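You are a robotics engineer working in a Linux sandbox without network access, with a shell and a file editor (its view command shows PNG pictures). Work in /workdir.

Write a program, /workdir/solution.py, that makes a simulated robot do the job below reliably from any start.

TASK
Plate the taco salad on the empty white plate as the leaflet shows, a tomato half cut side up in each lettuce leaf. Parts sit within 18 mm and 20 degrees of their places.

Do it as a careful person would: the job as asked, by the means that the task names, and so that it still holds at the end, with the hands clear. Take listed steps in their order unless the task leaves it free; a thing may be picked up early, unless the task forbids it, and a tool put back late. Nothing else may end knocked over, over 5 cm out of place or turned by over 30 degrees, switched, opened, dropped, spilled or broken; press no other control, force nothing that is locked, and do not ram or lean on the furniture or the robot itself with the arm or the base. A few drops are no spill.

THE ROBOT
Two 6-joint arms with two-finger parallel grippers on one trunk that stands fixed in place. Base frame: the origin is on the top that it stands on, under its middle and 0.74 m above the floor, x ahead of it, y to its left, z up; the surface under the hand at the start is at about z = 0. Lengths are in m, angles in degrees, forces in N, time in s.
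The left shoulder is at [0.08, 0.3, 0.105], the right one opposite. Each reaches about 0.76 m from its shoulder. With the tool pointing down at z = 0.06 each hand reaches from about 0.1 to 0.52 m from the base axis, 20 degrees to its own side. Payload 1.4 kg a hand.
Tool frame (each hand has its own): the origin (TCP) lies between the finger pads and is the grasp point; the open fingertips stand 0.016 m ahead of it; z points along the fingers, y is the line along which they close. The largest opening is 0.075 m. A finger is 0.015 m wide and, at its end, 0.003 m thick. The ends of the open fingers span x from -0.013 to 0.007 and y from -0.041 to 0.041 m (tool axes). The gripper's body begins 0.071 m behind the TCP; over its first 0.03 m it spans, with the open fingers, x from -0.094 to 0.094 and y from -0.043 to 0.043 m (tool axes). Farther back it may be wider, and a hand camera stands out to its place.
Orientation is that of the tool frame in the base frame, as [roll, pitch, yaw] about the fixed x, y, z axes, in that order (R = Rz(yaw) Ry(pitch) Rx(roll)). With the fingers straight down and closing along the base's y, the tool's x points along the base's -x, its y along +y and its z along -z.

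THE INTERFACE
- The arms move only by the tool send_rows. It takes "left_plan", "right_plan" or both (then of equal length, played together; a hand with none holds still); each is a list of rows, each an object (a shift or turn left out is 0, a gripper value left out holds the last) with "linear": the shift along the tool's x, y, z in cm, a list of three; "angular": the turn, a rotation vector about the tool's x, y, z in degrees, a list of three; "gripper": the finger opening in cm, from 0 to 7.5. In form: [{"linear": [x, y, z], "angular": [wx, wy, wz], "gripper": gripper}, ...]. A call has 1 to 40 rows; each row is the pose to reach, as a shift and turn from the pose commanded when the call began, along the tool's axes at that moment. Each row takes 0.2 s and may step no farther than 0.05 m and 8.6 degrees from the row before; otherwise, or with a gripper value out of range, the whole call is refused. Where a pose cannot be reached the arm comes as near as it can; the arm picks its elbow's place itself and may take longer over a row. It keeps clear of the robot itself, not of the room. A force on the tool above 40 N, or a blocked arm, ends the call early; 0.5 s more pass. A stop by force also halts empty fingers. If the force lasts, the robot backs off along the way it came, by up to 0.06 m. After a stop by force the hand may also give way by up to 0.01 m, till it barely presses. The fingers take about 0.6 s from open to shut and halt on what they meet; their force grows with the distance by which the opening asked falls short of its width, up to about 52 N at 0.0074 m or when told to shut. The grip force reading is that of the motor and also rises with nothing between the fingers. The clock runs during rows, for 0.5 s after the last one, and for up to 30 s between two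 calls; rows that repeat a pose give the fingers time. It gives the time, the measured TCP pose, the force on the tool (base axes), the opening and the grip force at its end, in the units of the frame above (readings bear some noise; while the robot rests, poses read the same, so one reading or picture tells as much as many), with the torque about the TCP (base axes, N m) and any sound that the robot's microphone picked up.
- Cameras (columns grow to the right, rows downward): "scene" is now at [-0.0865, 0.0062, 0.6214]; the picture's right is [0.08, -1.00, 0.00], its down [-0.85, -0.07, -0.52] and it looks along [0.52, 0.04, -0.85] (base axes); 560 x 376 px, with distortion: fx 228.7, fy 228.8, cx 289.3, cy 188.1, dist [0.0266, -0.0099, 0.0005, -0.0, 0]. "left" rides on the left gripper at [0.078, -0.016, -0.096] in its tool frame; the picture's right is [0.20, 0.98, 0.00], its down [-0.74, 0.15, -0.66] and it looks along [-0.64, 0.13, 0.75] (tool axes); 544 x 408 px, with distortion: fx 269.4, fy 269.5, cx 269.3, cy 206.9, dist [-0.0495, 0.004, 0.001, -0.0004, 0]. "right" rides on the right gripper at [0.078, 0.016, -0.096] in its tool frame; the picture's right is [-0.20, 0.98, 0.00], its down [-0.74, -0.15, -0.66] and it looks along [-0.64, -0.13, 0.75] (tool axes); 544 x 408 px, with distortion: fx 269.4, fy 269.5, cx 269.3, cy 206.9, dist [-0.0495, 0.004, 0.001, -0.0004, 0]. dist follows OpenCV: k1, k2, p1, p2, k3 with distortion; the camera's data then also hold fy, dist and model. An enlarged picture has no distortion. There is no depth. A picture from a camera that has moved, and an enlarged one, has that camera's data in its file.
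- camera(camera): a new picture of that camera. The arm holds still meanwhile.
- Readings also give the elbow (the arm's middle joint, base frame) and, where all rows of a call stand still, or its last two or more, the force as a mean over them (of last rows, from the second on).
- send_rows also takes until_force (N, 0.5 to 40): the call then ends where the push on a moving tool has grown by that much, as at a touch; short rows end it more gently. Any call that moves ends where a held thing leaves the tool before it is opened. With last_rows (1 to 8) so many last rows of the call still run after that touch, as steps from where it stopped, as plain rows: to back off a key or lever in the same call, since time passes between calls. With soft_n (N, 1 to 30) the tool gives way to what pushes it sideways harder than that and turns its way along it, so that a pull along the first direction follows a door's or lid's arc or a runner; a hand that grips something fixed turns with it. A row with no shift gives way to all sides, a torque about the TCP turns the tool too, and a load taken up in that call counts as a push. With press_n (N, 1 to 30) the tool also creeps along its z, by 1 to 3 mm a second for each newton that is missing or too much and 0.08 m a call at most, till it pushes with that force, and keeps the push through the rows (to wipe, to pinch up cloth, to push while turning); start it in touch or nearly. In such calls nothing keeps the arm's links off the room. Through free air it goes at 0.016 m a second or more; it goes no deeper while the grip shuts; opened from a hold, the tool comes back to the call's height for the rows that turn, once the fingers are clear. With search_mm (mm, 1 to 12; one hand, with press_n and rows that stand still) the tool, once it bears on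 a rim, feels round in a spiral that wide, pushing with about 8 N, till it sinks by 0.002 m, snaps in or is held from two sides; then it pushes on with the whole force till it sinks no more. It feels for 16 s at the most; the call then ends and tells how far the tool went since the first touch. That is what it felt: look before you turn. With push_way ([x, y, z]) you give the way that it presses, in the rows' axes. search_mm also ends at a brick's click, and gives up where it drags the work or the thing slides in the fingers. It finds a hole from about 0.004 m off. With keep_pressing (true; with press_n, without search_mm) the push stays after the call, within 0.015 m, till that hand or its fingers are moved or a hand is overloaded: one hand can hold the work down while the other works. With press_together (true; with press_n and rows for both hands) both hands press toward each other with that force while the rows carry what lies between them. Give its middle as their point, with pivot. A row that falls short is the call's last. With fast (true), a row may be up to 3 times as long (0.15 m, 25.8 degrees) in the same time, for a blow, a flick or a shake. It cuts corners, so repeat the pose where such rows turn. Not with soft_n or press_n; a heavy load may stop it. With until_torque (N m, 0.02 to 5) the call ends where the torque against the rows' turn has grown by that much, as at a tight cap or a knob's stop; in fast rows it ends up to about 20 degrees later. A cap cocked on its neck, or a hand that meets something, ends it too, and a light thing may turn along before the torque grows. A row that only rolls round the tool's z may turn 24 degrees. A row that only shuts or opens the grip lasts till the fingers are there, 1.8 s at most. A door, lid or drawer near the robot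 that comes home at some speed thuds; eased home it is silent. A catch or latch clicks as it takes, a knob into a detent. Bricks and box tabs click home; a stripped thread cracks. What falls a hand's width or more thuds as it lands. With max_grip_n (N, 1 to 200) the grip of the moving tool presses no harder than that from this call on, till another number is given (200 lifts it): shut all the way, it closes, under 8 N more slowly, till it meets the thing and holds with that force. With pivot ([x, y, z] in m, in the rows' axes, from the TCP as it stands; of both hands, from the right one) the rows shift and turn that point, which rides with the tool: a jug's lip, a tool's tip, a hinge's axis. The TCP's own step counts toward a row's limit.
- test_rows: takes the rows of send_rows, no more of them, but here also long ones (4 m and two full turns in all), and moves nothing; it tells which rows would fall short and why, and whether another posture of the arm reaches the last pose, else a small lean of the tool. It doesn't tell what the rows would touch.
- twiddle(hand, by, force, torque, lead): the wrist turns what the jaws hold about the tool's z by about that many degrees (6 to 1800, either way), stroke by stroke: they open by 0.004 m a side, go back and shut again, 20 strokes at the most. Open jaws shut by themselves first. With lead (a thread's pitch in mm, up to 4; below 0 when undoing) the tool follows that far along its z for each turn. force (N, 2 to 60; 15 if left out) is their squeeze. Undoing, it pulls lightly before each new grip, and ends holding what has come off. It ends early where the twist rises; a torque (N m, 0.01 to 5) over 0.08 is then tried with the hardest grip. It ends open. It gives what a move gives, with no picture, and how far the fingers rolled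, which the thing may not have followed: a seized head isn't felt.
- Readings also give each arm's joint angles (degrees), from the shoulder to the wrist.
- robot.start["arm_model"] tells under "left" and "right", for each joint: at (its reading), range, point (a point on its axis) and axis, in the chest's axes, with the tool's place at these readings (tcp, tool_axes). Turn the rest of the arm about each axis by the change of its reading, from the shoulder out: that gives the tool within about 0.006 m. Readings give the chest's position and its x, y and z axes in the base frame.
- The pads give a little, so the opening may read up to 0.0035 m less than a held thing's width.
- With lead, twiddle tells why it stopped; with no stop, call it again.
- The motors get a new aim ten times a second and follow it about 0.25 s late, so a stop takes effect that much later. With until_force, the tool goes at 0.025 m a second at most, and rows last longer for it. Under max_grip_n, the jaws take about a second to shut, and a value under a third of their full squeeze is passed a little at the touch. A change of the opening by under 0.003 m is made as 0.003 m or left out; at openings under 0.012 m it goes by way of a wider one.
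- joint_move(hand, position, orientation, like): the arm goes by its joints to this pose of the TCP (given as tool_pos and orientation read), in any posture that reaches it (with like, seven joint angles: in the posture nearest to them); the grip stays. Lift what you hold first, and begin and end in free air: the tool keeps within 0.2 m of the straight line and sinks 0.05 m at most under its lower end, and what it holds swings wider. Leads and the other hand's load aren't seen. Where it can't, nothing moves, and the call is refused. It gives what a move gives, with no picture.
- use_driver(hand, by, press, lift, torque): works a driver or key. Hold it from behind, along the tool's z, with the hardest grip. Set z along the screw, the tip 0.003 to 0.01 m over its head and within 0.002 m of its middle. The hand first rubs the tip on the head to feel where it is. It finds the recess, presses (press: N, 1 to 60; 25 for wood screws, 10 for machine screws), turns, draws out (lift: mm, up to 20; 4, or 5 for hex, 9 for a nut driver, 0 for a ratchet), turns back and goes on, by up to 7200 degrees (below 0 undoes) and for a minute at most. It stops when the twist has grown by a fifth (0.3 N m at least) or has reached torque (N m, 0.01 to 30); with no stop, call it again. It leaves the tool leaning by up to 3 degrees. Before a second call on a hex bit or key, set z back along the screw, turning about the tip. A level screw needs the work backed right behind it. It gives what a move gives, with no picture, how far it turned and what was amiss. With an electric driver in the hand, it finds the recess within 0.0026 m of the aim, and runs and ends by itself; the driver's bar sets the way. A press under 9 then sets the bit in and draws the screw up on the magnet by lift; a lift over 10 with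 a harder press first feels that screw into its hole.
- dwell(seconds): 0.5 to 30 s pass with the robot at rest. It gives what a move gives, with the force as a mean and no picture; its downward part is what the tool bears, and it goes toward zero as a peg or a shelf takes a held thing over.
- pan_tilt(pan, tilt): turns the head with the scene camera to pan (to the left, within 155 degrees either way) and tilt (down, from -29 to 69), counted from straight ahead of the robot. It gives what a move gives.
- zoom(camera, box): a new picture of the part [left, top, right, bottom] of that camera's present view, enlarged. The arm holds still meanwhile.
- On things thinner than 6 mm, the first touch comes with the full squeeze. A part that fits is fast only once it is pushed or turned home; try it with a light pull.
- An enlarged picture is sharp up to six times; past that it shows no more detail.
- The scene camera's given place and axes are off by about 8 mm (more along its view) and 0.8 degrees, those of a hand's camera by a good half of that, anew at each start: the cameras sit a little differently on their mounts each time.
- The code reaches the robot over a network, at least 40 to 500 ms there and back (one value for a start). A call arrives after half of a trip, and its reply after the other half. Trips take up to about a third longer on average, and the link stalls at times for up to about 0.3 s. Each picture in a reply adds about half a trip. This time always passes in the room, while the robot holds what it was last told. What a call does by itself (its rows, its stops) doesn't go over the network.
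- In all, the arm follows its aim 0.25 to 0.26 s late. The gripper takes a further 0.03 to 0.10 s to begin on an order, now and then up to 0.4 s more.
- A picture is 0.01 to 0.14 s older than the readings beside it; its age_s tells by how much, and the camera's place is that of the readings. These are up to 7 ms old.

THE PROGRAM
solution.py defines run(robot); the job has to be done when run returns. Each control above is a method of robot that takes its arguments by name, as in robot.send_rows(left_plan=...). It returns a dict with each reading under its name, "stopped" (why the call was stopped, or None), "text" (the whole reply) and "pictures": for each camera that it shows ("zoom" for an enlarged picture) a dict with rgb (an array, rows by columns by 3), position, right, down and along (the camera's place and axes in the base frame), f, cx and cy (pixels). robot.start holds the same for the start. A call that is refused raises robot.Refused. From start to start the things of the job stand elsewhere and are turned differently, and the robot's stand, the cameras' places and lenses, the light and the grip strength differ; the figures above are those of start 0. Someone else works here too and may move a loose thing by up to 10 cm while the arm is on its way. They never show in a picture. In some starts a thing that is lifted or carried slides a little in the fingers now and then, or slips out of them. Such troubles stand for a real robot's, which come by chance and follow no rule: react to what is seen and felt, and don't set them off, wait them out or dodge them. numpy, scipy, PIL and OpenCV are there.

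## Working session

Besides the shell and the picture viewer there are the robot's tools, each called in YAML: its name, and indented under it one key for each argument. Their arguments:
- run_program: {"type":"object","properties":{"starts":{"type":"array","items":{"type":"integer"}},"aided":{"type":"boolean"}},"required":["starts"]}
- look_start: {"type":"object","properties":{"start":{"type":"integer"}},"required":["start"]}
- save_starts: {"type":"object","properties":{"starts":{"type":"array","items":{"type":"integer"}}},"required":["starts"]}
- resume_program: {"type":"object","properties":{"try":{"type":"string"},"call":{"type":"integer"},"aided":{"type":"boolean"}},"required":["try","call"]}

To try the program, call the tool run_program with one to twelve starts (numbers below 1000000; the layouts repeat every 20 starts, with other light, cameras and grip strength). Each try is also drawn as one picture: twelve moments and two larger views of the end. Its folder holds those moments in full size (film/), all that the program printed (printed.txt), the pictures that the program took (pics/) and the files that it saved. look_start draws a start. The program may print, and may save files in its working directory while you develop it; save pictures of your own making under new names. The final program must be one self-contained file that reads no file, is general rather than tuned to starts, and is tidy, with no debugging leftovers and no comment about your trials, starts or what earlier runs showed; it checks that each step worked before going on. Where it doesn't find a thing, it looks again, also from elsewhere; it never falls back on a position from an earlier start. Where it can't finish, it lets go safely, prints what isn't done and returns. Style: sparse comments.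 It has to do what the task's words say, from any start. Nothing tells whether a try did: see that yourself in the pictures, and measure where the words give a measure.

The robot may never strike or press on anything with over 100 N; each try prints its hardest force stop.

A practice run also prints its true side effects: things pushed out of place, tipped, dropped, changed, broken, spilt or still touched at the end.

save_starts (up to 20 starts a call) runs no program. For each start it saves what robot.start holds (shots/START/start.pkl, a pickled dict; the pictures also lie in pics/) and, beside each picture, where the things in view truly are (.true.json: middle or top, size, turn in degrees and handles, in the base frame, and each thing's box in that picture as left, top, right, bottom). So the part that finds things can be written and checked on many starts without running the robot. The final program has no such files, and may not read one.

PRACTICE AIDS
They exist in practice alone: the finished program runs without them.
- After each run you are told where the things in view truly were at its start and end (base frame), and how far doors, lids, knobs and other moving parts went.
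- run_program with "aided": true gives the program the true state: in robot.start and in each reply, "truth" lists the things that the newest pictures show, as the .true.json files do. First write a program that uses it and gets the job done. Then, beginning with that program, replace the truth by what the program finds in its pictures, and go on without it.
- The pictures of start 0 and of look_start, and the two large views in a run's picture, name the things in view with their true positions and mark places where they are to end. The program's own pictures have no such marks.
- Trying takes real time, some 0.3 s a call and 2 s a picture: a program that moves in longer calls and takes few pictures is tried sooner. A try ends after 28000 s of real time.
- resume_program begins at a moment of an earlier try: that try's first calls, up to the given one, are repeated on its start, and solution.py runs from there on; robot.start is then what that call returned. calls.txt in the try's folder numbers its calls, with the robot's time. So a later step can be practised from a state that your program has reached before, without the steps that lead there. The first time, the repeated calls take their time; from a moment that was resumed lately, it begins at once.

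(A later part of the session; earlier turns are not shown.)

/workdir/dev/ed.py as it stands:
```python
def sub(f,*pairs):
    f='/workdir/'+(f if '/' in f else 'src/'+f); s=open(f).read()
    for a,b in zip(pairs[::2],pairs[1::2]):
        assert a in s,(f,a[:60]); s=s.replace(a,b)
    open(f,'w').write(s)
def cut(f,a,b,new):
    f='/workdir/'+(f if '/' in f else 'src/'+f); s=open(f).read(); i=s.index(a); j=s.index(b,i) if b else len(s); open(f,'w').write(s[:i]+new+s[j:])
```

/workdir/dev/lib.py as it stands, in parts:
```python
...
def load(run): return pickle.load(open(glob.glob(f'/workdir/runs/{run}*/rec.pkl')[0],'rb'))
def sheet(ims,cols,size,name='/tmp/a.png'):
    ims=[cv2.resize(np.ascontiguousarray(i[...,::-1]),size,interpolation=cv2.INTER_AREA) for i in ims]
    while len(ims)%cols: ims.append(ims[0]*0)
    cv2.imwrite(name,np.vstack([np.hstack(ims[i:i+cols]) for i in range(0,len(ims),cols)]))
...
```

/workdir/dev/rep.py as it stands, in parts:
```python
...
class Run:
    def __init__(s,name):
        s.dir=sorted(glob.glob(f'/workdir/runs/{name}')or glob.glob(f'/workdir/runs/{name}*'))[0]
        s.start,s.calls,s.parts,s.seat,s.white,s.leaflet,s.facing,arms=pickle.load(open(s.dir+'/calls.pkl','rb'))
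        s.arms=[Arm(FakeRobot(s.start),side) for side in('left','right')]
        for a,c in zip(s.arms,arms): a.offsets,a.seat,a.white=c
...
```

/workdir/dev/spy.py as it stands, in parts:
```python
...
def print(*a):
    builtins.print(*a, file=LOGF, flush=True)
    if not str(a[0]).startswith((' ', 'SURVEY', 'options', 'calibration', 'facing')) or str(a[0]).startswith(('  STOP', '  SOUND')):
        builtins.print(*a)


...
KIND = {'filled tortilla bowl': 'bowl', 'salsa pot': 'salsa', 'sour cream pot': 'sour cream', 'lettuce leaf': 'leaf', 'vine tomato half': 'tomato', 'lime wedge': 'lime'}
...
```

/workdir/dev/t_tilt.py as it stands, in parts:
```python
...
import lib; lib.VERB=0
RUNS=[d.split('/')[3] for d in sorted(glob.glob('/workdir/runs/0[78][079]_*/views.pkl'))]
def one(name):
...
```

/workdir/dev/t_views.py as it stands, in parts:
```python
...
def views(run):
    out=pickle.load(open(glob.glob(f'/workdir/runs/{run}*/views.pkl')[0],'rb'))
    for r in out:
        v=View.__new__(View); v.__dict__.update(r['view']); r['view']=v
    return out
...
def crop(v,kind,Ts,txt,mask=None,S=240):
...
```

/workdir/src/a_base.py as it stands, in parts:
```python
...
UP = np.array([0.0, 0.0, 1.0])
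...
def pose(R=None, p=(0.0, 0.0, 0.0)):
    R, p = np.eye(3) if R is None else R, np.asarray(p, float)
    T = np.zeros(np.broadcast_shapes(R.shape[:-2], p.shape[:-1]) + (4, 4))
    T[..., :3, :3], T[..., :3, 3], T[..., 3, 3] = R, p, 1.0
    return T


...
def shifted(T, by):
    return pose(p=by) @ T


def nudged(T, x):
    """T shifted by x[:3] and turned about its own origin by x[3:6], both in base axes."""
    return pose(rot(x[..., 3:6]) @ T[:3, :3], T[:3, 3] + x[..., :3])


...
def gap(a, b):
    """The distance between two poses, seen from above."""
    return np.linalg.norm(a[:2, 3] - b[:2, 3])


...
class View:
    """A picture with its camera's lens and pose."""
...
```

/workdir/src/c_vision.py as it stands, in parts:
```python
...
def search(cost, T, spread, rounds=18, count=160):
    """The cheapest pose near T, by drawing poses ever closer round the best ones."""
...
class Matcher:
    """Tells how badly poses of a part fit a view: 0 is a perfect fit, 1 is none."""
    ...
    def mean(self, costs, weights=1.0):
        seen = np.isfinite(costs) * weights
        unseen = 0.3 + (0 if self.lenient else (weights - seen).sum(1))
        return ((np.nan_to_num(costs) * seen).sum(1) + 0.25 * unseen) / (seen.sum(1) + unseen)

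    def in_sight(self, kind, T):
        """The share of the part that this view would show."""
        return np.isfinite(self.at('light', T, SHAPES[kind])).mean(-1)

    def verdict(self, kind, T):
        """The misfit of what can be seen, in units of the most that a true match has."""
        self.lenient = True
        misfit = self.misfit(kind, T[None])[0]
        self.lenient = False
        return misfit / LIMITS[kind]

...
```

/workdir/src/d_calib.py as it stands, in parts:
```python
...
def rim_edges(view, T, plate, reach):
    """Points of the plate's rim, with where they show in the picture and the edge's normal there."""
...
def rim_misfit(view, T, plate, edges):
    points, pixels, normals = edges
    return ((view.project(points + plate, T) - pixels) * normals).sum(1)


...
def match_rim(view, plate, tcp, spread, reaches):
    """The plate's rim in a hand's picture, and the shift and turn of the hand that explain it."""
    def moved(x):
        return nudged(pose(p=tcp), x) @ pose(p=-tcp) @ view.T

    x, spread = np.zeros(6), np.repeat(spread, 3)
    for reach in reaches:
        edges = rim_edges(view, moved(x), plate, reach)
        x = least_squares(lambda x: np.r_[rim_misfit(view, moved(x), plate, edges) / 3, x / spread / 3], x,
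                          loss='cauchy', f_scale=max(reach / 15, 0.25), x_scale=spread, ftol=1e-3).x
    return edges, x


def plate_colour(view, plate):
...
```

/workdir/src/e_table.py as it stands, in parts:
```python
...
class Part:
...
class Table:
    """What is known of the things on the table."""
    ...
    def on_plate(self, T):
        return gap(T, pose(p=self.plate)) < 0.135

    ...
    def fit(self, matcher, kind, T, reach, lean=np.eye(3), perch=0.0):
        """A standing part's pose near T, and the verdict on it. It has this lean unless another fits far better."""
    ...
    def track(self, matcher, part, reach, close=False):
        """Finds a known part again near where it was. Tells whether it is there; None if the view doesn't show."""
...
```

```bash
cd /workdir/dev; cat > t_bias.py <<'EOF'
from rep import *
import re
num=lambda s:np.array([float(x) for x in s.replace('[',' ').replace(']',' ').split()])
rows=[]
for d in sorted(sum((glob.glob('/workdir/runs/'+g+'/views.pkl') for g in sys.argv[1].split(',')),[])):
    V=pickle.load(open(d,'rb')); name=d.split('/')[3]
    L=open(d.replace('views.pkl','log.txt')).read().split('\n')
    puts=[i for i,l in enumerate(L) if l.startswith('  put')]
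    k=-1
    for a,b in zip(V,V[1:]):
        if b['label']!='put': continue
        k+=1
        if a['label']!='hand': continue
        i=puts[k]; j=max(x for x in range(i) if L[x].startswith('  in hand'))
        m=re.search(r'err (\[.*?\])',L[j]); r=re.search(r'rim \[.*?\] \d+ (\[.*?\])',L[j+1])
        if not(m and r): continue
        pl=[t for t in b['truth'] if 'plate' in t['name']]
        if not pl: continue
        pl=np.array(pl[0]['centre']); tgt=b['before'][:3,3]
        if not 0.07<np.linalg.norm((tgt-pl)[:2])<0.125: continue
        out=(tgt-pl)*[1,1,0]; out/=np.linalg.norm(out); R=np.array([out,np.cross(UP,out)])
        c=[t for t in b['truth'] if KIND.get(t['name'])==b['kind']]
        if not c: continue
        t1=min(c,key=lambda t:np.linalg.norm((t['centre']-tgt)[:2]))
        bearing=np.degrees(np.arctan2(out[1],out[0]))
        rows.append((b['kind'][:4],b['side'][0],int(round(bearing/20)*20),R@num(m.group(1)),R@num(r.group(1)),R@(np.array(t1['centre'])-tgt)*1e3,name))
import collections
G=collections.defaultdict(list)
for r in rows: G[(r[0],r[1],{0:0,60:68,80:68,-60:-68,-80:-68}.get(r[2],r[2]))].append(np.r_[r[3],r[4],-(r[3]+r[4]),r[5],r[5]+r[3]+r[4]])
print('cols: err before | rim | true-est after rim | final true-target | unexplained')
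for k in sorted(G):
    A=np.array(G[k])
    if len(A)>3: print(k,len(A),A.mean(0),A.std(0))
EOF
python t_bias.py '077*,079*,080*'
```

```text
cols: err before | rim | true-est after rim | final true-target | unexplained
('leaf', 'l', -68) 4 [-1.4  2.5  1.5 -2.  -0.2 -0.4  2.6  0.2  2.7  0.6] [4.7 1.6 2.  4.2 3.7 3.5 3.7 4.1 0.6 0.9]
('leaf', 'l', 0) 20 [ 2.9 -1.9 -1.4 -0.8 -1.5  2.7  2.   2.8  3.5  0. ] [5.  6.5 2.5 1.8 4.4 6.5 4.9 6.6 1.4 1.4]
('leaf', 'l', 68) 31 [-0.6 -0.9 -1.  -1.   1.6  1.9  4.2  1.5  2.6 -0.4] [3.7 6.1 2.5 2.5 4.1 7.2 4.  7.6 0.9 1.2]
('leaf', 'r', -68) 29 [ 2.8  0.8 -0.5 -0.9 -2.3  0.1 -1.2  0.4  1.1  0.3] [5.6 3.9 2.  2.9 5.2 4.9 5.8 5.1 2.  1.2]
('leaf', 'r', 0) 12 [ 1.3  0.6 -0.4  0.2 -0.9 -0.9  1.5 -0.3  2.3  0.6] [5.2 4.3 3.2 1.4 4.2 3.9 4.  4.  1.8 1.3]
('lime', 'l', -120) 26 [ 0.8  1.5  0.7 -1.  -1.5 -0.5 -1.9 -0.5 -0.4  0. ] [5.5 5.7 1.7 3.  4.3 4.1 5.4 4.6 2.3 1.6]
('lime', 'l', 120) 16 [-4.1 -1.9  1.6 -0.3  2.5  2.3  3.2  2.   0.7 -0.3] [4.9 3.6 1.7 1.9 4.6 4.4 5.  5.3 1.4 2. ]
('lime', 'r', -120) 6 [-2.5  2.2  2.1  2.5  0.4 -4.6  0.7 -2.9  0.3  1.7] [5.6 4.  2.4 3.7 3.6 0.8 3.4 1.3 0.9 1.6]
('lime', 'r', 120) 19 [-1.1  1.9 -0.1  0.5  1.1 -2.3 -0.4 -4.7 -1.5 -2.3] [5.9 4.1 2.1 1.8 5.5 3.9 5.9 4.7 1.1 1.8]
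('sals', 'l', 160) 33 [-2.7  1.   0.3 -1.1  2.3  0.   2.6 -0.   0.3 -0.1] [4.9 4.7 1.6 2.4 4.6 3.6 4.4 3.5 1.2 0.9]
('sour', 'l', -160) 31 [-0.8  1.8 -0.2 -1.5  1.1 -0.3  1.  -0.6 -0.  -0.3] [4.2 5.2 1.7 3.7 3.8 3.4 4.  3.8 1.  1. ]
('toma', 'l', 68) 19 [ 1.4 -1.4 -1.5 -3.4  0.1  4.8  1.4  5.5  1.3  0.7] [5.2 5.4 3.8 6.1 2.8 7.6 2.8 8.9 1.1 1.9]
('toma', 'r', -68) 31 [ 0.7 -0.8  0.8  2.7 -1.6 -1.9 -1.7 -2.3 -0.2 -0.5] [5.1 4.6 1.4 3.6 5.2 5.4 5.5 6.3 1.3 1.6]
('toma', 'r', 0) 31 [ 1.6  0.3 -1.8  1.3  0.2 -1.6 -0.4 -1.4 -0.6  0.2] [5.1 5.1 2.5 3.  4.8 6.3 4.4 6.9 1.7 2.7]
('toma', 'r', 68) 17 [ 1.7  0.3 -4.4  2.3  2.7 -2.5  1.1 -3.8 -1.6 -1.2] [5.5 6.  2.6 3.1 5.1 6.5 5.6 6.6 2.1 2.2]
```

```bash
cd /workdir/dev; python - <<'EOF'
s=open('t_bias.py').read()
s=s.replace("    k=-1\n","    k=-1; P=pickle.load(open(d.replace('views','calls'),'rb'))[2]\n",1)
s=s.replace("rows.append((b['kind'][:4],b['side'][0],int(round(bearing/20)*20),R@num(m.group(1)),R@num(r.group(1)),R@(np.array(t1['centre'])-tgt)*1e3,name))",
"pe=([p for p in P if p[0]<b['n']][-1][1]-pl)*1e3\n        if np.linalg.norm(pe[:2])>25: continue\n        rows.append((b['kind'][:4],b['side'][0],int(round(bearing/20)*20),R@(num(m.group(1))-pe),R@num(r.group(1)),R@((np.array(t1['centre'])-tgt)*1e3+pe),name))")
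s=s.replace("pl=np.array(pl[0]['centre']);","pl=np.array(pl[0]['centre']);")
open('t_bias.py','w').write(s)
EOF
python t_bias.py '077*,079*,080*'
```

```text
cols: err before | rim | true-est after rim | final true-target | unexplained
('leaf', 'l', -68) 4 [-2.5  1.8  1.5 -2.   1.   0.2  3.8  0.9  2.7  0.6] [2.  1.6 2.  4.2 1.1 2.8 1.6 3.2 0.6 0.9]
('leaf', 'l', 0) 20 [ 1.4 -0.3 -1.4 -0.8  0.   1.1  3.5  1.2  3.5  0. ] [2.7 3.  2.5 1.8 0.9 2.7 1.6 3.1 1.4 1.4]
('leaf', 'l', 68) 31 [ 0.6  0.7 -1.  -1.   0.4  0.4  3.1 -0.1  2.6 -0.4] [2.5 2.  2.5 2.5 0.6 3.  1.1 3.5 0.9 1.2]
('leaf', 'r', -68) 29 [ 0.6  0.9 -0.5 -0.9 -0.1  0.   1.   0.3  1.1  0.3] [1.8 1.7 2.  2.9 0.7 2.2 2.3 2.5 2.  1.2]
('leaf', 'r', 0) 12 [ 1.   1.2 -0.4  0.2 -0.6 -1.5  1.7 -0.8  2.3  0.6] [2.1 2.1 3.2 1.4 2.  1.7 2.5 1.5 1.8 1.3]
('lime', 'l', -120) 26 [-1.1  0.4  0.7 -1.   0.4  0.6  0.   0.6 -0.4  0. ] [2.6 2.9 1.7 3.  1.4 2.3 2.9 3.4 2.3 1.6]
('lime', 'l', 120) 16 [-2.2 -1.3  1.6 -0.3  0.6  1.6  1.3  1.4  0.7 -0.3] [2.  2.5 1.7 1.9 0.7 3.  1.1 4.1 1.4 2. ]
('lime', 'r', -120) 6 [-2.4  0.   2.1  2.5  0.4 -2.5  0.7 -0.8  0.3  1.7] [2.5 1.6 2.4 3.7 0.4 2.7 0.8 2.9 0.9 1.6]
('lime', 'r', 120) 19 [ 0.2  1.4 -0.1  0.5 -0.1 -1.9 -1.6 -4.2 -1.5 -2.3] [3.1 2.1 2.1 1.8 2.4 2.7 2.3 3.5 1.1 1.8]
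('sals', 'l', 160) 33 [-1.4 -0.4  0.3 -1.1  1.1  1.4  1.4  1.3  0.3 -0.1] [2.1 3.3 1.6 2.4 1.  2.5 1.6 2.8 1.2 0.9]
('sour', 'l', -160) 31 [-0.7  0.5 -0.2 -1.5  0.9  1.   0.8  0.7 -0.  -0.3] [2.2 2.4 1.7 3.7 1.3 2.3 1.3 2.3 1.  1. ]
('toma', 'l', 68) 19 [ 2.4  0.8 -1.5 -3.4 -0.9  2.6  0.4  3.3  1.3  0.7] [3.9 3.4 3.8 6.1 1.4 4.1 1.9 5.3 1.1 1.9]
('toma', 'r', -68) 31 [-1.  -0.7  0.8  2.7  0.2 -2.   0.  -2.5 -0.2 -0.5] [1.8 2.3 1.4 3.6 1.1 2.8 1.7 4.  1.3 1.6]
('toma', 'r', 0) 31 [ 0.7  1.3 -1.8  1.3  1.1 -2.6  0.5 -2.4 -0.6  0.2] [2.9 2.3 2.5 3.  1.6 3.4 2.1 4.5 1.7 2.7]
('toma', 'r', 68) 17 [ 2.5  0.7 -4.4  2.3  1.9 -3.   0.2 -4.2 -1.6 -1.2] [3.7 2.1 2.6 3.1 2.3 4.  3.2 4.3 2.1 2.2]
```

```bash
cd /workdir/dev; cat t_views.py | head -30; cat > t_al.py <<'EOF'
from rep import *
import copy
def mk(d):
    v=View.__new__(View); v.__dict__.update(d); return v
D=[]
for d in sorted(sum((glob.glob('/workdir/runs/'+g+'/views.pkl') for g in sys.argv[1].split(',')),[])):
    V=pickle.load(open(d,'rb')); name=d.split('/')[3]
    c=pickle.load(open(d.replace('views','calls'),'rb')); P=c[2]
    for a,b in zip(V,V[1:]):
        if b['label']!='put' or a['label']!='hand': continue
        pl=[t for t in a['truth'] if 'plate' in t['name']]
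        cs=[t for t in a['truth'] if KIND.get(t['name'])==a['kind']]
        if not pl or not cs: continue
        pl=np.array(pl[0]['centre']); _,plate,parts=[p for p in P if p[0]<a['n']][-1]
        t=min(cs,key=lambda t:np.linalg.norm(t['centre']-a['T'][:3,3]))
        pe=plate-pl; want=(t['centre']+pe-a['T'][:3,3])*[1,1,0]
        if np.linalg.norm(pe[:2])>0.025 or np.linalg.norm(want)>0.03: continue
        D.append(dict(name=name,kind=a['kind'],side=a['side'],view=a['view'],tool=a['tool'],plate=plate,parts=parts,target=b['before'],want=want,T=a['T'],leaflet=c[5]))
pickle.dump(D,open('/tmp/al.pkl','wb')); print(len(D))
EOF
python t_al.py '077*,079*,080*'
```

```text
from lib import *
def views(run):
    out=pickle.load(open(glob.glob(f'/workdir/runs/{run}*/views.pkl')[0],'rb'))
    for r in out:
        v=View.__new__(View); v.__dict__.update(r['view']); r['view']=v
    return out
def mask_of(M,k): return None if k=='bowl' else M.masks[OUTLINES[k] if k in OUTLINES else LIPS[k][0]]
def crop(v,kind,Ts,txt,mask=None,S=240):
    px=v.project(Part(kind,Ts[0]).points); c=px.mean(0); r=max(np.ptp(px,axis=0).max()*0.8,10); k=S/2/r
    A=np.array([[k,0,S/2-c[0]*k],[0,k,S/2-c[1]*k]])
    im=cv2.warpAffine(np.ascontiguousarray(v.rgb),A,(S,S)); im=(255*(im/255)**.75).astype(np.uint8)
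    if mask is not None:
        m=cv2.warpAffine(mask.astype(np.uint8)*255,A,(S,S))>127
        cv2.drawContours(im,cv2.findContours(m.astype(np.uint8),cv2.RETR_LIST,cv2.CHAIN_APPROX_NONE)[0],-1,(255,255,0),1)
    for T,col in zip(Ts,[(255,0,255),(0,255,255)]):
        sh=RIM if kind=='bowl' else POT_LIPS[0] if kind in LIPS else SHAPES[kind]
        p=(v.project(apply(T,sh))@A[:,:2].T+A[:,2]).astype(np.int32)
        cv2.polylines(im,[p if kind=='bowl' else cv2.convexHull(p)],True,col,1)
    cv2.putText(im,txt,(2,12),0,.45,(255,255,255),1); return im
if __name__=='__main__':
    V=views(sys.argv[1]); ims=[]
    for i,r in enumerate(V):
        if (r['label'] in sys.argv[2].split(',') or str(i) in sys.argv[2].split(',')) and (len(sys.argv)<4 or r['kind'][:4] in sys.argv[3]):
            M=Matcher(r['view'],r['T'][:3,3])
            ims.append(crop(r['view'],r['kind'],[r['T'],r['before']],f"{i} {r['label']} n{r['n']} {r['side'][0]}",mask_of(M,r['kind'])))
    sheet(ims[:24],6,(240,240))
508
```

```bash
cd /workdir/dev; cat > t_al2.py <<'EOF'
from rep import *
import collections
def mk(d):
    v=View.__new__(View); v.__dict__.update(d); return v
D=pickle.load(open('/tmp/al.pkl','rb'))
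def rim2(view, plate, tcp, spread, reaches, w):
    def moved(x): return nudged(pose(p=tcp), x) @ pose(p=-tcp) @ view.T
    x, spread = np.zeros(6), np.repeat(spread, 3)
    for reach in reaches:
        edges = rim_edges(view, moved(x), plate, reach)
        k=w if reach==3 else 1
        x = least_squares(lambda x: np.r_[rim_misfit(view, moved(x), plate, edges) / 3, k*x / spread / 3], x, loss='cauchy' if k==1 else 'linear', f_scale=max(reach / 15, 0.25), x_scale=spread, ftol=1e-3).x
    return edges,x
G=collections.defaultdict(list); ims=[]
for r in D:
    if sys.argv[1]!='all' and r['kind'][:4] not in sys.argv[1]: continue
    v=mk(r['view']); out=(r['target'][:3,3]-r['plate'])*[1,1,0]
    if not 0.07<np.linalg.norm(out)<0.125: continue
    out/=np.linalg.norm(out); R=np.array([out,np.cross(UP,out)])
    res=[R@r['want']]
    for w in (1,3,6):
        e,x=rim2(v,r['plate'],r['tool'][:3,3],(0.004,0.012),(14,7,3),w)
        res.append(R@(r['want']-x[:3]))
        if w==1: x1=x
    if r['kind']=='tomato':
        t=Table(None); t.plate=r['plate']; t.parts=[Part(*p) for p in r['parts'] if p[0]!='tomato' or t.on_plate(p[1])]
        leaf=min([p for p in t.parts if p.kind=='leaf'],key=lambda p:gap(p.T,r['target']))
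        v.T=shifted(v.T,x1[:3]); v.height_doubt=0.002
        M=Matcher(v,leaf.T[:3,3]); before=leaf.T
        seen=t.track(M,leaf,0.008,close=True)
        c=(before-leaf.T)[:3,3]*[1,1,0]
        res.append(R@(r['want']-x1[:3]-c))
        ims.append(crop(v,'leaf',[leaf.T,before],f"{r['name'][4:]} {seen} {leaf.verdict[0]:.1f} {leaf.verdict[1]:.1f}",M.masks['leafy']))
        print(r['name'],r['side'][0],seen,np.round(leaf.verdict,2),len(e[0]),np.concatenate(res)*1e3)
    G[r['kind']].append(np.concatenate(res)*1e3)
for k in G:
    A=np.array(G[k]); print(k,len(A),'rms',np.sqrt((A**2).mean(0)),'max',np.abs(A).max(0))
if ims: sheet(ims[:24],6,(240,240))
EOF
python t_al2.py all | tail -110
```

```text
077_start56 r True [0.3 0.8] 99 [-1.8 -2.7 -0.4 -2.5 -0.5 -2.4 -0.5 -2.4 -1.5 -0.9]
077_start56 r True [0.4 0.5] 49 [ 1.5 -1.2  1.3 -2.9  1.4 -2.8  1.7 -2.8  0.4 -2.9]
077_start56 r True [0.4 0.6] 50 [-1.6  0.1  1.3 -3.9  0.4 -2.6  0.  -2.4  0.7 -0.8]
077_start60 r True [0.3 0.8] 97 [-0.  -2.9 -1.3 -2.5 -1.3 -2.3 -1.4 -2.  -2.2 -1.4]
077_start60 r True [0.4 0.6] 46 [-0.8  1.3  1.7 -1.8  1.3 -1.3  0.9 -1.2  1.2 -1.6]
077_start60 r True [0.2 0.6] 50 [-2.7  1.1  1.7  0.3  0.8  0.   0.2  0.2  1.4  2.7]
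077_start61 r True [0.4 0.7] 46 [ 3.3 -1.   1.4 -2.7  1.5 -2.6  1.7 -2.6  1.6 -1.1]
077_start61 r True [0.3 0.6] 44 [-0.6 -0.   1.3 -2.1  1.  -1.9  0.6 -1.8 -0.7  1.9]
077_start61 r True [0.5 0.9] 43 [-1.6 -2.7  1.1 -3.5  0.8 -3.6  0.4 -3.5  1.1 -1.3]
077_start62 r True [0.4 0.9] 43 [ 2.8  6.3 -0.3 -6.5  0.3 -3.4  0.2 -3.  -0.7 -0.7]
077_start62 r True [0.4 0.7] 42 [-1.1  1.5  1.5 -7.8  1.  -5.1  0.5 -4.7 -0.3 -4. ]
077_start62 r True [0.3 0.7] 48 [ -6.5  -3.5  -0.8 -10.9  -2.7  -8.1  -3.6  -7.8  -0.8  -6. ]
077_start62 l True [0.4 0.5] 47 [-7.8 -3.1  0.8  2.3 -1.6  1.2 -2.6  0.9 -4.4 -6.8]
077_start63 r True [0.4 0.8] 48 [ 3.1 -0.6  1.2 -3.3  1.4 -2.9  1.7 -2.9  1.3 -1.8]
077_start63 r None [0.2 0.4] 44 [-3.5 -2.6 -0.4 -3.  -1.4 -3.6 -1.8 -3.6 -0.4 -3. ]
077_start63 l None [1.  0.8] 49 [-3.3  1.1 -2.3  2.2 -2.6  2.2 -3.   2.  -2.3  2.2]
077_start65 r True [0.3 0.8] 97 [-3.4 -3.  -0.3 -3.7 -0.3 -3.6 -0.3 -3.7 -0.7 -1.7]
077_start65 r True [0.3 0.5] 44 [-1.2 -2.7 -0.2 -6.6  0.7 -5.9  0.9 -5.8 -0.8 -4. ]
077_start65 r None [0.4 0.2] 43 [-6.3 -1.3 -0.4 -5.4 -3.  -2.9 -3.9 -2.6 -0.4 -5.4]
077_start67 r True [0.4 0.7] 47 [3.  4.  2.1 3.  2.  3.  1.9 3.  1.5 0.9]
077_start67 r True [0.3 0.5] 43 [-2.   0.2  2.8  1.6  1.3  1.4  0.7  1.4  1.   1.3]
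077_start67 r True [0.2 0.5] 49 [-5.1  6.   3.6  1.3  0.2  3.2 -0.9  3.6  1.2  2.5]
077_start68 r True [0.4 0.8] 52 [ 1.   3.3 -0.2 -1.4  0.  -0.6  0.2 -0.5  0.8  1. ]
077_start68 r None [0.3 0.2] 36 [-4.  -0.5 -1.9 -1.8 -2.2 -2.6 -2.6 -2.5 -1.9 -1.8]
077_start68 l True [0.7 0.8] 52 [-3.   1.2 -1.8  1.  -2.   1.1 -2.1  1.1 -2.9  0.5]
077_start70 r True [0.3 0.8] 48 [ 0.9  1.2  0.9 -2.9  0.9 -2.4  0.6 -2.2  1.2 -1.3]
077_start70 r None [0.2 0.4] 40 [-3.9 -4.1  0.8 -4.6 -1.2 -5.  -1.7 -5.1  0.8 -4.6]
077_start70 l True [0.5 0.8] 54 [-1.1 -2.   0.8  0.1  0.3  0.1 -0.1 -0.  -1.6 -0.6]
077_start72 r True [0.4 0.8] 45 [-1.1 -0.7 -0.3  1.4 -0.5  1.1 -0.6  1.  -0.2 -0.5]
077_start72 r True [0.4 0.6] 43 [ 1.6  0.3  0.9  1.4  1.1  1.3  1.3  1.3 -1.5  0.9]
077_start72 r True [0.3 0.6] 49 [ 1.  -0.3  2.4  0.7  2.1  0.7  1.9  0.7  1.3  0. ]
079_start64 r True [0.4 0.8] 46 [ 2.3 -0.3  1.7  0.3  1.8  0.2  1.9  0.1  1.5 -2.2]
079_start64 r None [0.4 0.2] 29 [ 2.9 -1.9  2.4  5.   2.7  2.   3.   1.7  2.4  5. ]
079_start64 l None [1.1 0.8] 45 [-2.4 -1.5 -1.  -0.9 -1.2 -0.9 -1.5 -0.9 -1.  -0.9]
079_start66 r True [0.4 0.8] 44 [ 0.9  3.1 -0.4  0.1 -0.5  0.1 -0.4  0.2 -0.2  0.7]
079_start66 l None [1.3 0.9] 57 [-2.  -0.7 -0.7  2.9 -1.1  2.5 -1.3  2.4 -0.7  2.9]
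079_start66 l True [0.4 0.6] 48 [-4.4  0.7 -1.1  4.  -1.8  3.4 -2.4  3.2 -1.9  1.7]
079_start69 r True [0.4 0.8] 50 [1.8 3.6 1.2 0.7 1.2 1.  1.1 1.  1.4 0.2]
079_start69 r None [0.4 0.2] 37 [-1.9 -1.8 -0.7 -0.  -0.8  0.2 -1.   0.1 -0.7 -0. ]
079_start69 l None [1.1 0.9] 55 [-3.8  0.8 -2.2  1.7 -2.4  1.7 -2.7  1.6 -2.2  1.7]
079_start71 r True [0.4 0.8] 44 [ 1.6  0.1  0.2 -0.6  0.1 -0.7  0.2 -0.7  0.3 -1.9]
079_start71 r True [0.3 0.8] 44 [1.3 0.6 0.5 0.4 0.5 0.6 0.7 0.6 0.3 0.4]
079_start71 r True [0.3 0.5] 45 [ 1.3  0.6  3.5  0.9  3.   0.9  2.7  1.   2.4 -0. ]
079_start73 l True [0.3 0.5] 46 [-1.6 -4.3  2.3  6.1  0.9  3.4  0.2  3.1  1.6  0.3]
079_start73 r True [0.3 0.6] 37 [ 2.8  1.2  3.1 -0.3  3.2 -0.2  3.2 -0.1  0.4  4.4]
079_start73 l False [1.4 0.6] 47 [ 1.4 -1.4 -1.5  5.8 -1.1  4.  -1.   3.9 -1.5  5.8]
079_start74 l True [0.4 0.7] 52 [ 4.8 -3.7  3.7  1.1  4.1  0.2  4.2  0.1  2.6 -0.8]
079_start74 r True [0.3 0.7] 46 [ 1.1 -2.1  0.1  0.4 -0.   0.1 -0.2  0.  -1.3 -1.6]
079_start74 l True [1. 1.] 52 [-1.7 -4.3 -0.1  2.6 -1.1  0.8 -1.5  0.5 -3.   1.8]
079_start75 r True [0.4 0.8] 51 [ 1.7  1.2  1.3 -1.3  1.3 -1.1  1.2 -1.   1.5 -2.4]
079_start75 r None [0.3 0.4] 35 [ 2.7 -7.1  3.8 -6.4  3.5 -6.4  3.4 -6.4  3.8 -6.4]
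079_start75 r None [0.4 0.3] 40 [ 1.9 -2.3  4.  -1.6  3.3 -1.6  2.9 -1.6  4.  -1.6]
079_start77 r True [0.4 0.8] 47 [ 2.   2.8  0.2 -6.9  0.8 -4.4  0.8 -4.2  1.   0.2]
079_start77 r True [0.3 0.5] 35 [-6.9 -1.9  2.9 -7.8 -2.1 -5.9 -3.7 -5.7  1.3 -2.1]
079_start77 l True [0.8 0.8] 50 [-3.1  0.4 -0.7 -1.4 -1.2 -1.  -1.5 -1.  -2.7  1. ]
079_start78 r True [0.4 0.8] 48 [ 1.7 -0.8  1.8 -3.5  1.7 -3.3  1.6 -3.2  1.9 -1.4]
079_start78 r True [0.4 0.6] 41 [-1.  -4.1  0.6 -3.7  0.4 -3.6  0.2 -3.7 -1.5 -6.6]
079_start78 l True [0.6 0.7] 50 [-6.4 -2.2 -2.5 -3.1 -3.4 -3.1 -3.9 -3.1 -3.7 -0.2]
079_start79 r True [0.4 0.8] 46 [ 2.4 -1.4  0.7 -3.1  0.8 -2.9  0.8 -2.8  1.1 -0.9]
079_start79 r True [0.4 0.7] 48 [-1.1 -4.2 -0.4 -3.6 -0.4 -3.7 -0.4 -3.7 -0.3 -3.9]
079_start79 r True [0.4 0.6] 51 [ 0.1 -3.1  1.9 -2.1  1.6 -2.2  1.4 -2.2  1.1 -0.2]
079_start82 r True [0.4 0.7] 49 [ 4.9 -0.3  1.9 -7.   2.6 -5.4  2.8 -5.3  0.6 -2.2]
079_start82 r True [0.3 0.5] 48 [-4.6 -3.   3.3 -7.8  0.7 -7.  -0.3 -6.7  1.2 -1.7]
079_start82 r True [0.3 0.9] 53 [-7.1 -2.  -1.2 -7.7 -2.5 -6.3 -3.2 -6.  -0.9 -1.7]
079_start94 l True [0.4 0.7] 46 [ 0.2 -0.4 -0.1 -0.2 -0.  -0.2 -0.  -0.2 -1.2 -2.2]
079_start94 r True [0.4 0.7] 45 [ 3.2 -1.1  3.2  2.   3.   1.7  2.8  1.6  2.8 -1. ]
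079_start94 l None [1.1 1. ] 50 [-2.8  0.8 -0.9  1.  -1.2  1.  -1.6  0.9 -0.9  1. ]
080_start71 r True [0.4 0.8] 44 [ 3.   0.6  0.8 -0.3  1.1 -0.4  1.5 -0.4  0.5 -2.1]
080_start71 r True [0.4 0.8] 43 [ 1.5 -0.1  0.3  0.5  0.7  0.6  1.1  0.5  1.4 -0.1]
080_start71 r True [0.3 0.5] 47 [1.4 0.6 4.5 2.2 3.5 2.  3.2 2.  3.  0.8]
080_start73 r True [0.4 0.9] 101 [-0.2  0.6 -1.6  0.7 -1.6  0.7 -1.6  0.7 -1.1 -0.7]
080_start73 r True [0.4 0.5] 39 [ 3.2  2.5  3.6 -0.6  3.5 -0.   3.3  0.1  2.1  4.7]
080_start73 l False [1.3 0.9] 51 [ 3.5  0.2 -0.5  6.5  0.   4.8  0.2  4.7 -0.5  6.5]
080_start80 r True [0.3 0.8] 45 [ 0.6 -0.   0.1 -0.2  0.1 -0.2  0.1 -0.2  0.9 -1.2]
080_start80 r None [0.3 0.4] 45 [-0.6 -2.8  0.4 -2.   0.3 -1.8  0.1 -1.8  0.4 -2. ]
080_start80 r None [0.4 0.2] 33 [-1.  -0.6  1.2  0.3  0.4  0.3  0.   0.2  1.2  0.3]
080_start81 r True [0.4 0.9] 47 [-0.1  2.9 -2.3 -2.9 -1.9 -1.8 -1.8 -1.6 -1.8 -1.6]
080_start81 r True [0.3 0.6] 45 [-3.9 -0.7 -1.3 -3.6 -1.6 -3.2 -1.9 -3.  -1.1 -0.5]
080_start81 r True [0.4 0.6] 51 [-6.6 -0.1 -3.1 -3.9 -4.  -2.6 -4.4 -2.4 -3.6  0.7]
080_start82 r True [0.4 0.8] 52 [ 0.5  2.1 -0.4 -5.1 -0.1 -3.6 -0.5 -3.4  0.6 -1.2]
080_start82 r True [0.3 0.8] 51 [-2.8 -3.1 -0.3 -5.5 -0.2 -5.2 -0.6 -5.1 -0.  -2.2]
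080_start82 r True [0.3 0.5] 50 [-7.2 -0.5  2.  -6.7 -0.7 -4.8 -1.9 -4.5  0.9 -1.1]
080_start83 r True [0.3 0.8] 46 [ 1.5 -1.1  0.1 -3.4  0.3 -3.2  0.5 -3.2  0.1 -2.6]
080_start83 r True [0.3 0.7] 39 [-3.  -1.5 -0.7 -3.4 -1.4 -3.2 -1.9 -3.  -2.3  1.2]
080_start83 l None [1.1 0.9] 45 [-0.1  3.9 -1.4  5.6 -1.4  5.4 -1.4  5.4 -1.4  5.6]
080_start85 r True [0.4 0.8] 48 [-0.3  1.3  0.9 -7.7  0.3 -5.6 -0.2 -5.3  1.7 -1.5]
080_start85 r None [0.7 0.4] 44 [-4.5  0.2  1.8 -4.7 -0.6 -3.3 -1.3 -3.1  1.8 -4.7]
080_start85 r None [0.5 0.1] 43 [ -7.   -2.9   2.2 -10.6  -2.9  -6.3  -4.1  -5.9   2.2 -10.6]
080_start85 l True [0.4 0.8] 86 [-7.   0.4  1.3 -3.5  1.1 -3.1  0.7 -2.8 -5.1 -5.9]
080_start87 r True [0.4 0.8] 47 [-0.5  2.6 -0.7  5.2 -0.8  4.9 -0.8  4.8  0.2  0.4]
080_start87 r True [0.3 0.7] 42 [4.6 1.8 4.9 6.9 5.  5.4 5.2 5.2 2.7 2.4]
080_start88 r True [0.3 0.9] 100 [-0.1 -1.6 -1.2 -1.1 -1.2 -1.1 -1.3 -1.1 -0.5 -0.3]
080_start88 r None [0.4 0.4] 42 [ 0.6  0.1  1.1 -2.9  1.1 -2.2  1.1 -2.   1.1 -2.9]
080_start88 l True [0.7 0.8] 52 [-3.9  0.8 -1.8 -0.7 -2.2 -0.4 -2.5 -0.4 -2.9 -3.1]
080_start91 r True [0.4 0.9] 47 [ 2.9 -0.7  1.3 -1.2  1.5 -1.3  1.6 -1.3  1.3 -0.8]
080_start91 r True [0.3 0.8] 45 [ 1.3 -0.6  1.5 -0.7  1.6 -0.6  1.5 -0.6  1.8 -0.8]
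080_start91 r None [0.3 0.5] 48 [ 4.5 -1.3  7.4 -0.8  6.7 -0.9  6.2 -0.9  7.4 -0.8]
080_start93 l True [0.4 0.6] 45 [-3.3 -1.9  0.8  4.8 -0.2  2.9 -1.1  2.7  0.7 -1.8]
080_start93 r True [0.3 0.5] 42 [ 1.4 -5.7  0.7 -5.9  0.9 -5.9  1.2 -5.9 -1.3 -1.6]
080_start93 l True [1.  0.8] 46 [ 5.2 -3.1 -0.1  8.4  0.8  5.1  1.2  4.8 -2.4 -1. ]
080_start93 l True [0.4 0.6] 45 [-8.1 -8.1 -1.5  9.6 -3.2  4.2 -4.3  3.6 -5.3  1.7]
080_start93 l True [0.3 0.5] 45 [-6.9 -6.8 -0.9 10.3 -2.5  5.  -3.6  4.5 -3.4  1.5]
080_start97 r True [0.4 0.8] 51 [-2.5  3.7 -0.6 -3.7 -1.1 -2.3 -1.3 -2.1  0.3  0.5]
080_start97 r True [0.3 0.5] 46 [-4.2 -3.1  0.  -4.7 -1.2 -4.6 -1.8 -4.6 -0.4 -1.7]
080_start97 l True [0.3 0.7] 52 [-1.8 -2.2  0.3 -1.6  0.5 -1.5  0.  -1.6 -1.3 -0. ]
leaf 109 rms [2.6 2.3 1.  2.7 0.7 2.2 0.8 2.1] max [8.1 6.2 6.4 7.  2.  5.2 2.1 4.8]
tomato 111 rms [3.4 2.6 1.9 4.2 1.9 3.2 2.1 3.1 2.  2.9] max [ 8.1  8.1  7.4 10.9  6.7  8.1  6.2  7.8  7.4 10.6]
salsa 36 rms [2.7 3.3 1.5 2.8 1.5 2.7 1.6 2.6] max [5.8 9.8 3.2 6.4 3.2 6.5 3.4 6.5]
sour cream 36 rms [2.5 2.8 1.4 2.6 1.5 2.1 1.5 2.1] max [7.4 5.6 4.2 6.  4.2 4.7 4.2 4.4]
lime 73 rms [2.9 2.7 1.6 2.9 1.4 2.8 1.5 2.7] max [7.7 8.  5.3 7.8 4.7 7.1 5.  6.9]
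```

```bash
cd /workdir/dev; sed -i "s/        ims.append(crop(v,'leaf'/        if r['side']=='left': ims.append(crop(v,'leaf'/" t_al2.py; python t_al2.py toma | tail -1
```

```text
tomato 111 rms [3.4 2.6 1.9 4.2 1.9 3.2 2.1 3.1 2.  2.9] max [ 8.1  8.1  7.4 10.9  6.7  8.1  6.2  7.8  7.4 10.6]
```

View /tmp/a.png

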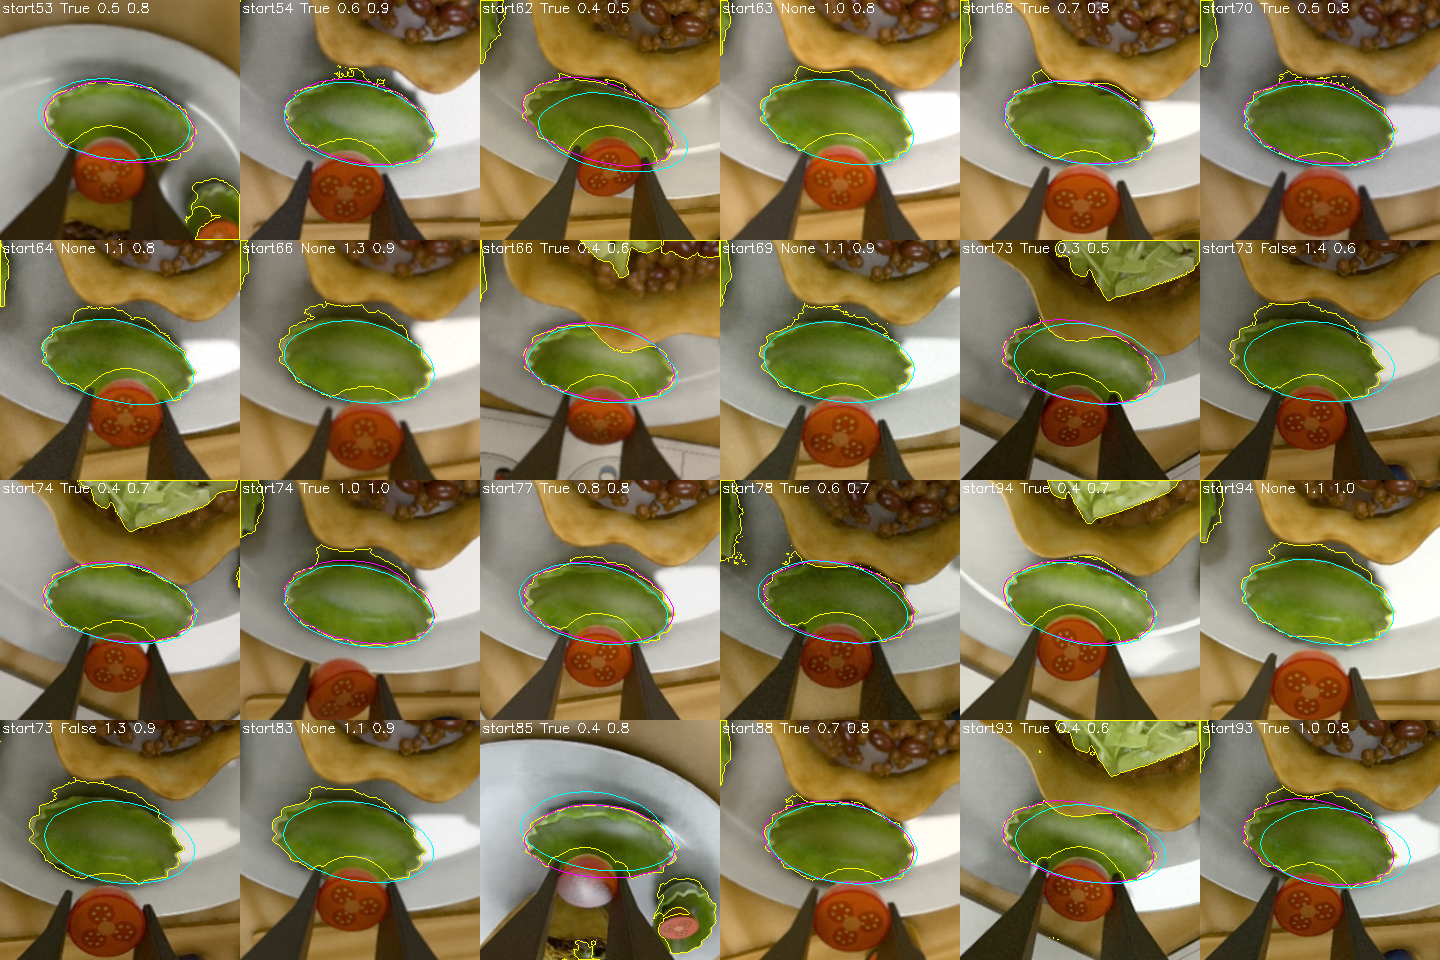

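```bash
cd /workdir/dev; cat > t_al3.py <<'EOF'
from rep import *
def mk(d):
    v=View.__new__(View); v.__dict__.update(d); return v
D=pickle.load(open('/tmp/al.pkl','rb')); A=[]
for r in D:
    if r['kind']!='tomato': continue
    v=mk(r['view']); out=(r['target'][:3,3]-r['plate'])*[1,1,0]
    if not 0.07<np.linalg.norm(out)<0.125: continue
    out/=np.linalg.norm(out); R=np.array([out,np.cross(UP,out)])
    e,x=match_rim(v,r['plate'],r['tool'][:3,3],(0.004,0.012),(14,7,3))
    t=Table(None); t.plate=r['plate']; t.parts=[Part(*p) for p in r['parts'] if p[0]!='tomato' or t.on_plate(p[1])]
    leaf=min([p for p in t.parts if p.kind=='leaf'],key=lambda p:gap(p.T,r['target']))
    v.T=shifted(v.T,x[:3]); v.height_doubt=0.002
    M=Matcher(v,leaf.T[:3,3])
    T,ver=t.fit(M,'leaf',leaf.T,0.005); sh=M.in_sight('leaf',T)
    ax=leaf.T[:3,0]; c=ax*(ax@(leaf.T-T)[:3,3])
    A.append([ver,sh,*(R@(r['want']-x[:3])*1e3),*(R@(r['want']-x[:3]-c)*1e3)])
A=np.array(A); np.set_printoptions(precision=2)
for name,m in (('good',(A[:,0]<1)&(A[:,1]>.45)),('hi verdict',A[:,0]>=1),('share .3-.45',(A[:,1]<=.45)&(A[:,1]>.3)),('share<.3',A[:,1]<=.3)):
    print(name,m.sum(),np.sqrt((A[m]**2).mean(0)),np.abs(A[m]).max(0))
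EOF
cat > e.py <<'EOF'
from ed import *
sub('d_calib.py','''                          loss='cauchy', f_scale=max(reach / 15, 0.25), x_scale=spread, ftol=1e-3).x
    return edges, x
''','''                          loss='cauchy', f_scale=max(reach / 15, 0.25), x_scale=spread, ftol=1e-3).x
    return edges, least_squares(lambda x: np.r_[rim_misfit(view, moved(x), plate, edges) / 3, x / spread], x,
                                x_scale=spread, ftol=1e-3).x
''')
EOF
python e.py; python t_al3.py
```

```text
good 88 [0.41 0.72 1.78 3.16 1.81 2.18] [0.96 0.93 5.04 8.15 5.05 6.71]
hi verdict 9 [1.19 0.89 1.53 3.07 1.54 1.25] [1.4  1.   2.6  5.42 2.71 2.15]
share .3-.45 7 [0.36 0.43 2.97 3.76 2.95 3.35] [0.57 0.45 6.69 6.37 6.64 8.37]
share<.3 7 [0.43 0.22 2.42 2.97 2.41 2.49] [0.59 0.28 3.25 6.31 3.22 6.4 ]
```

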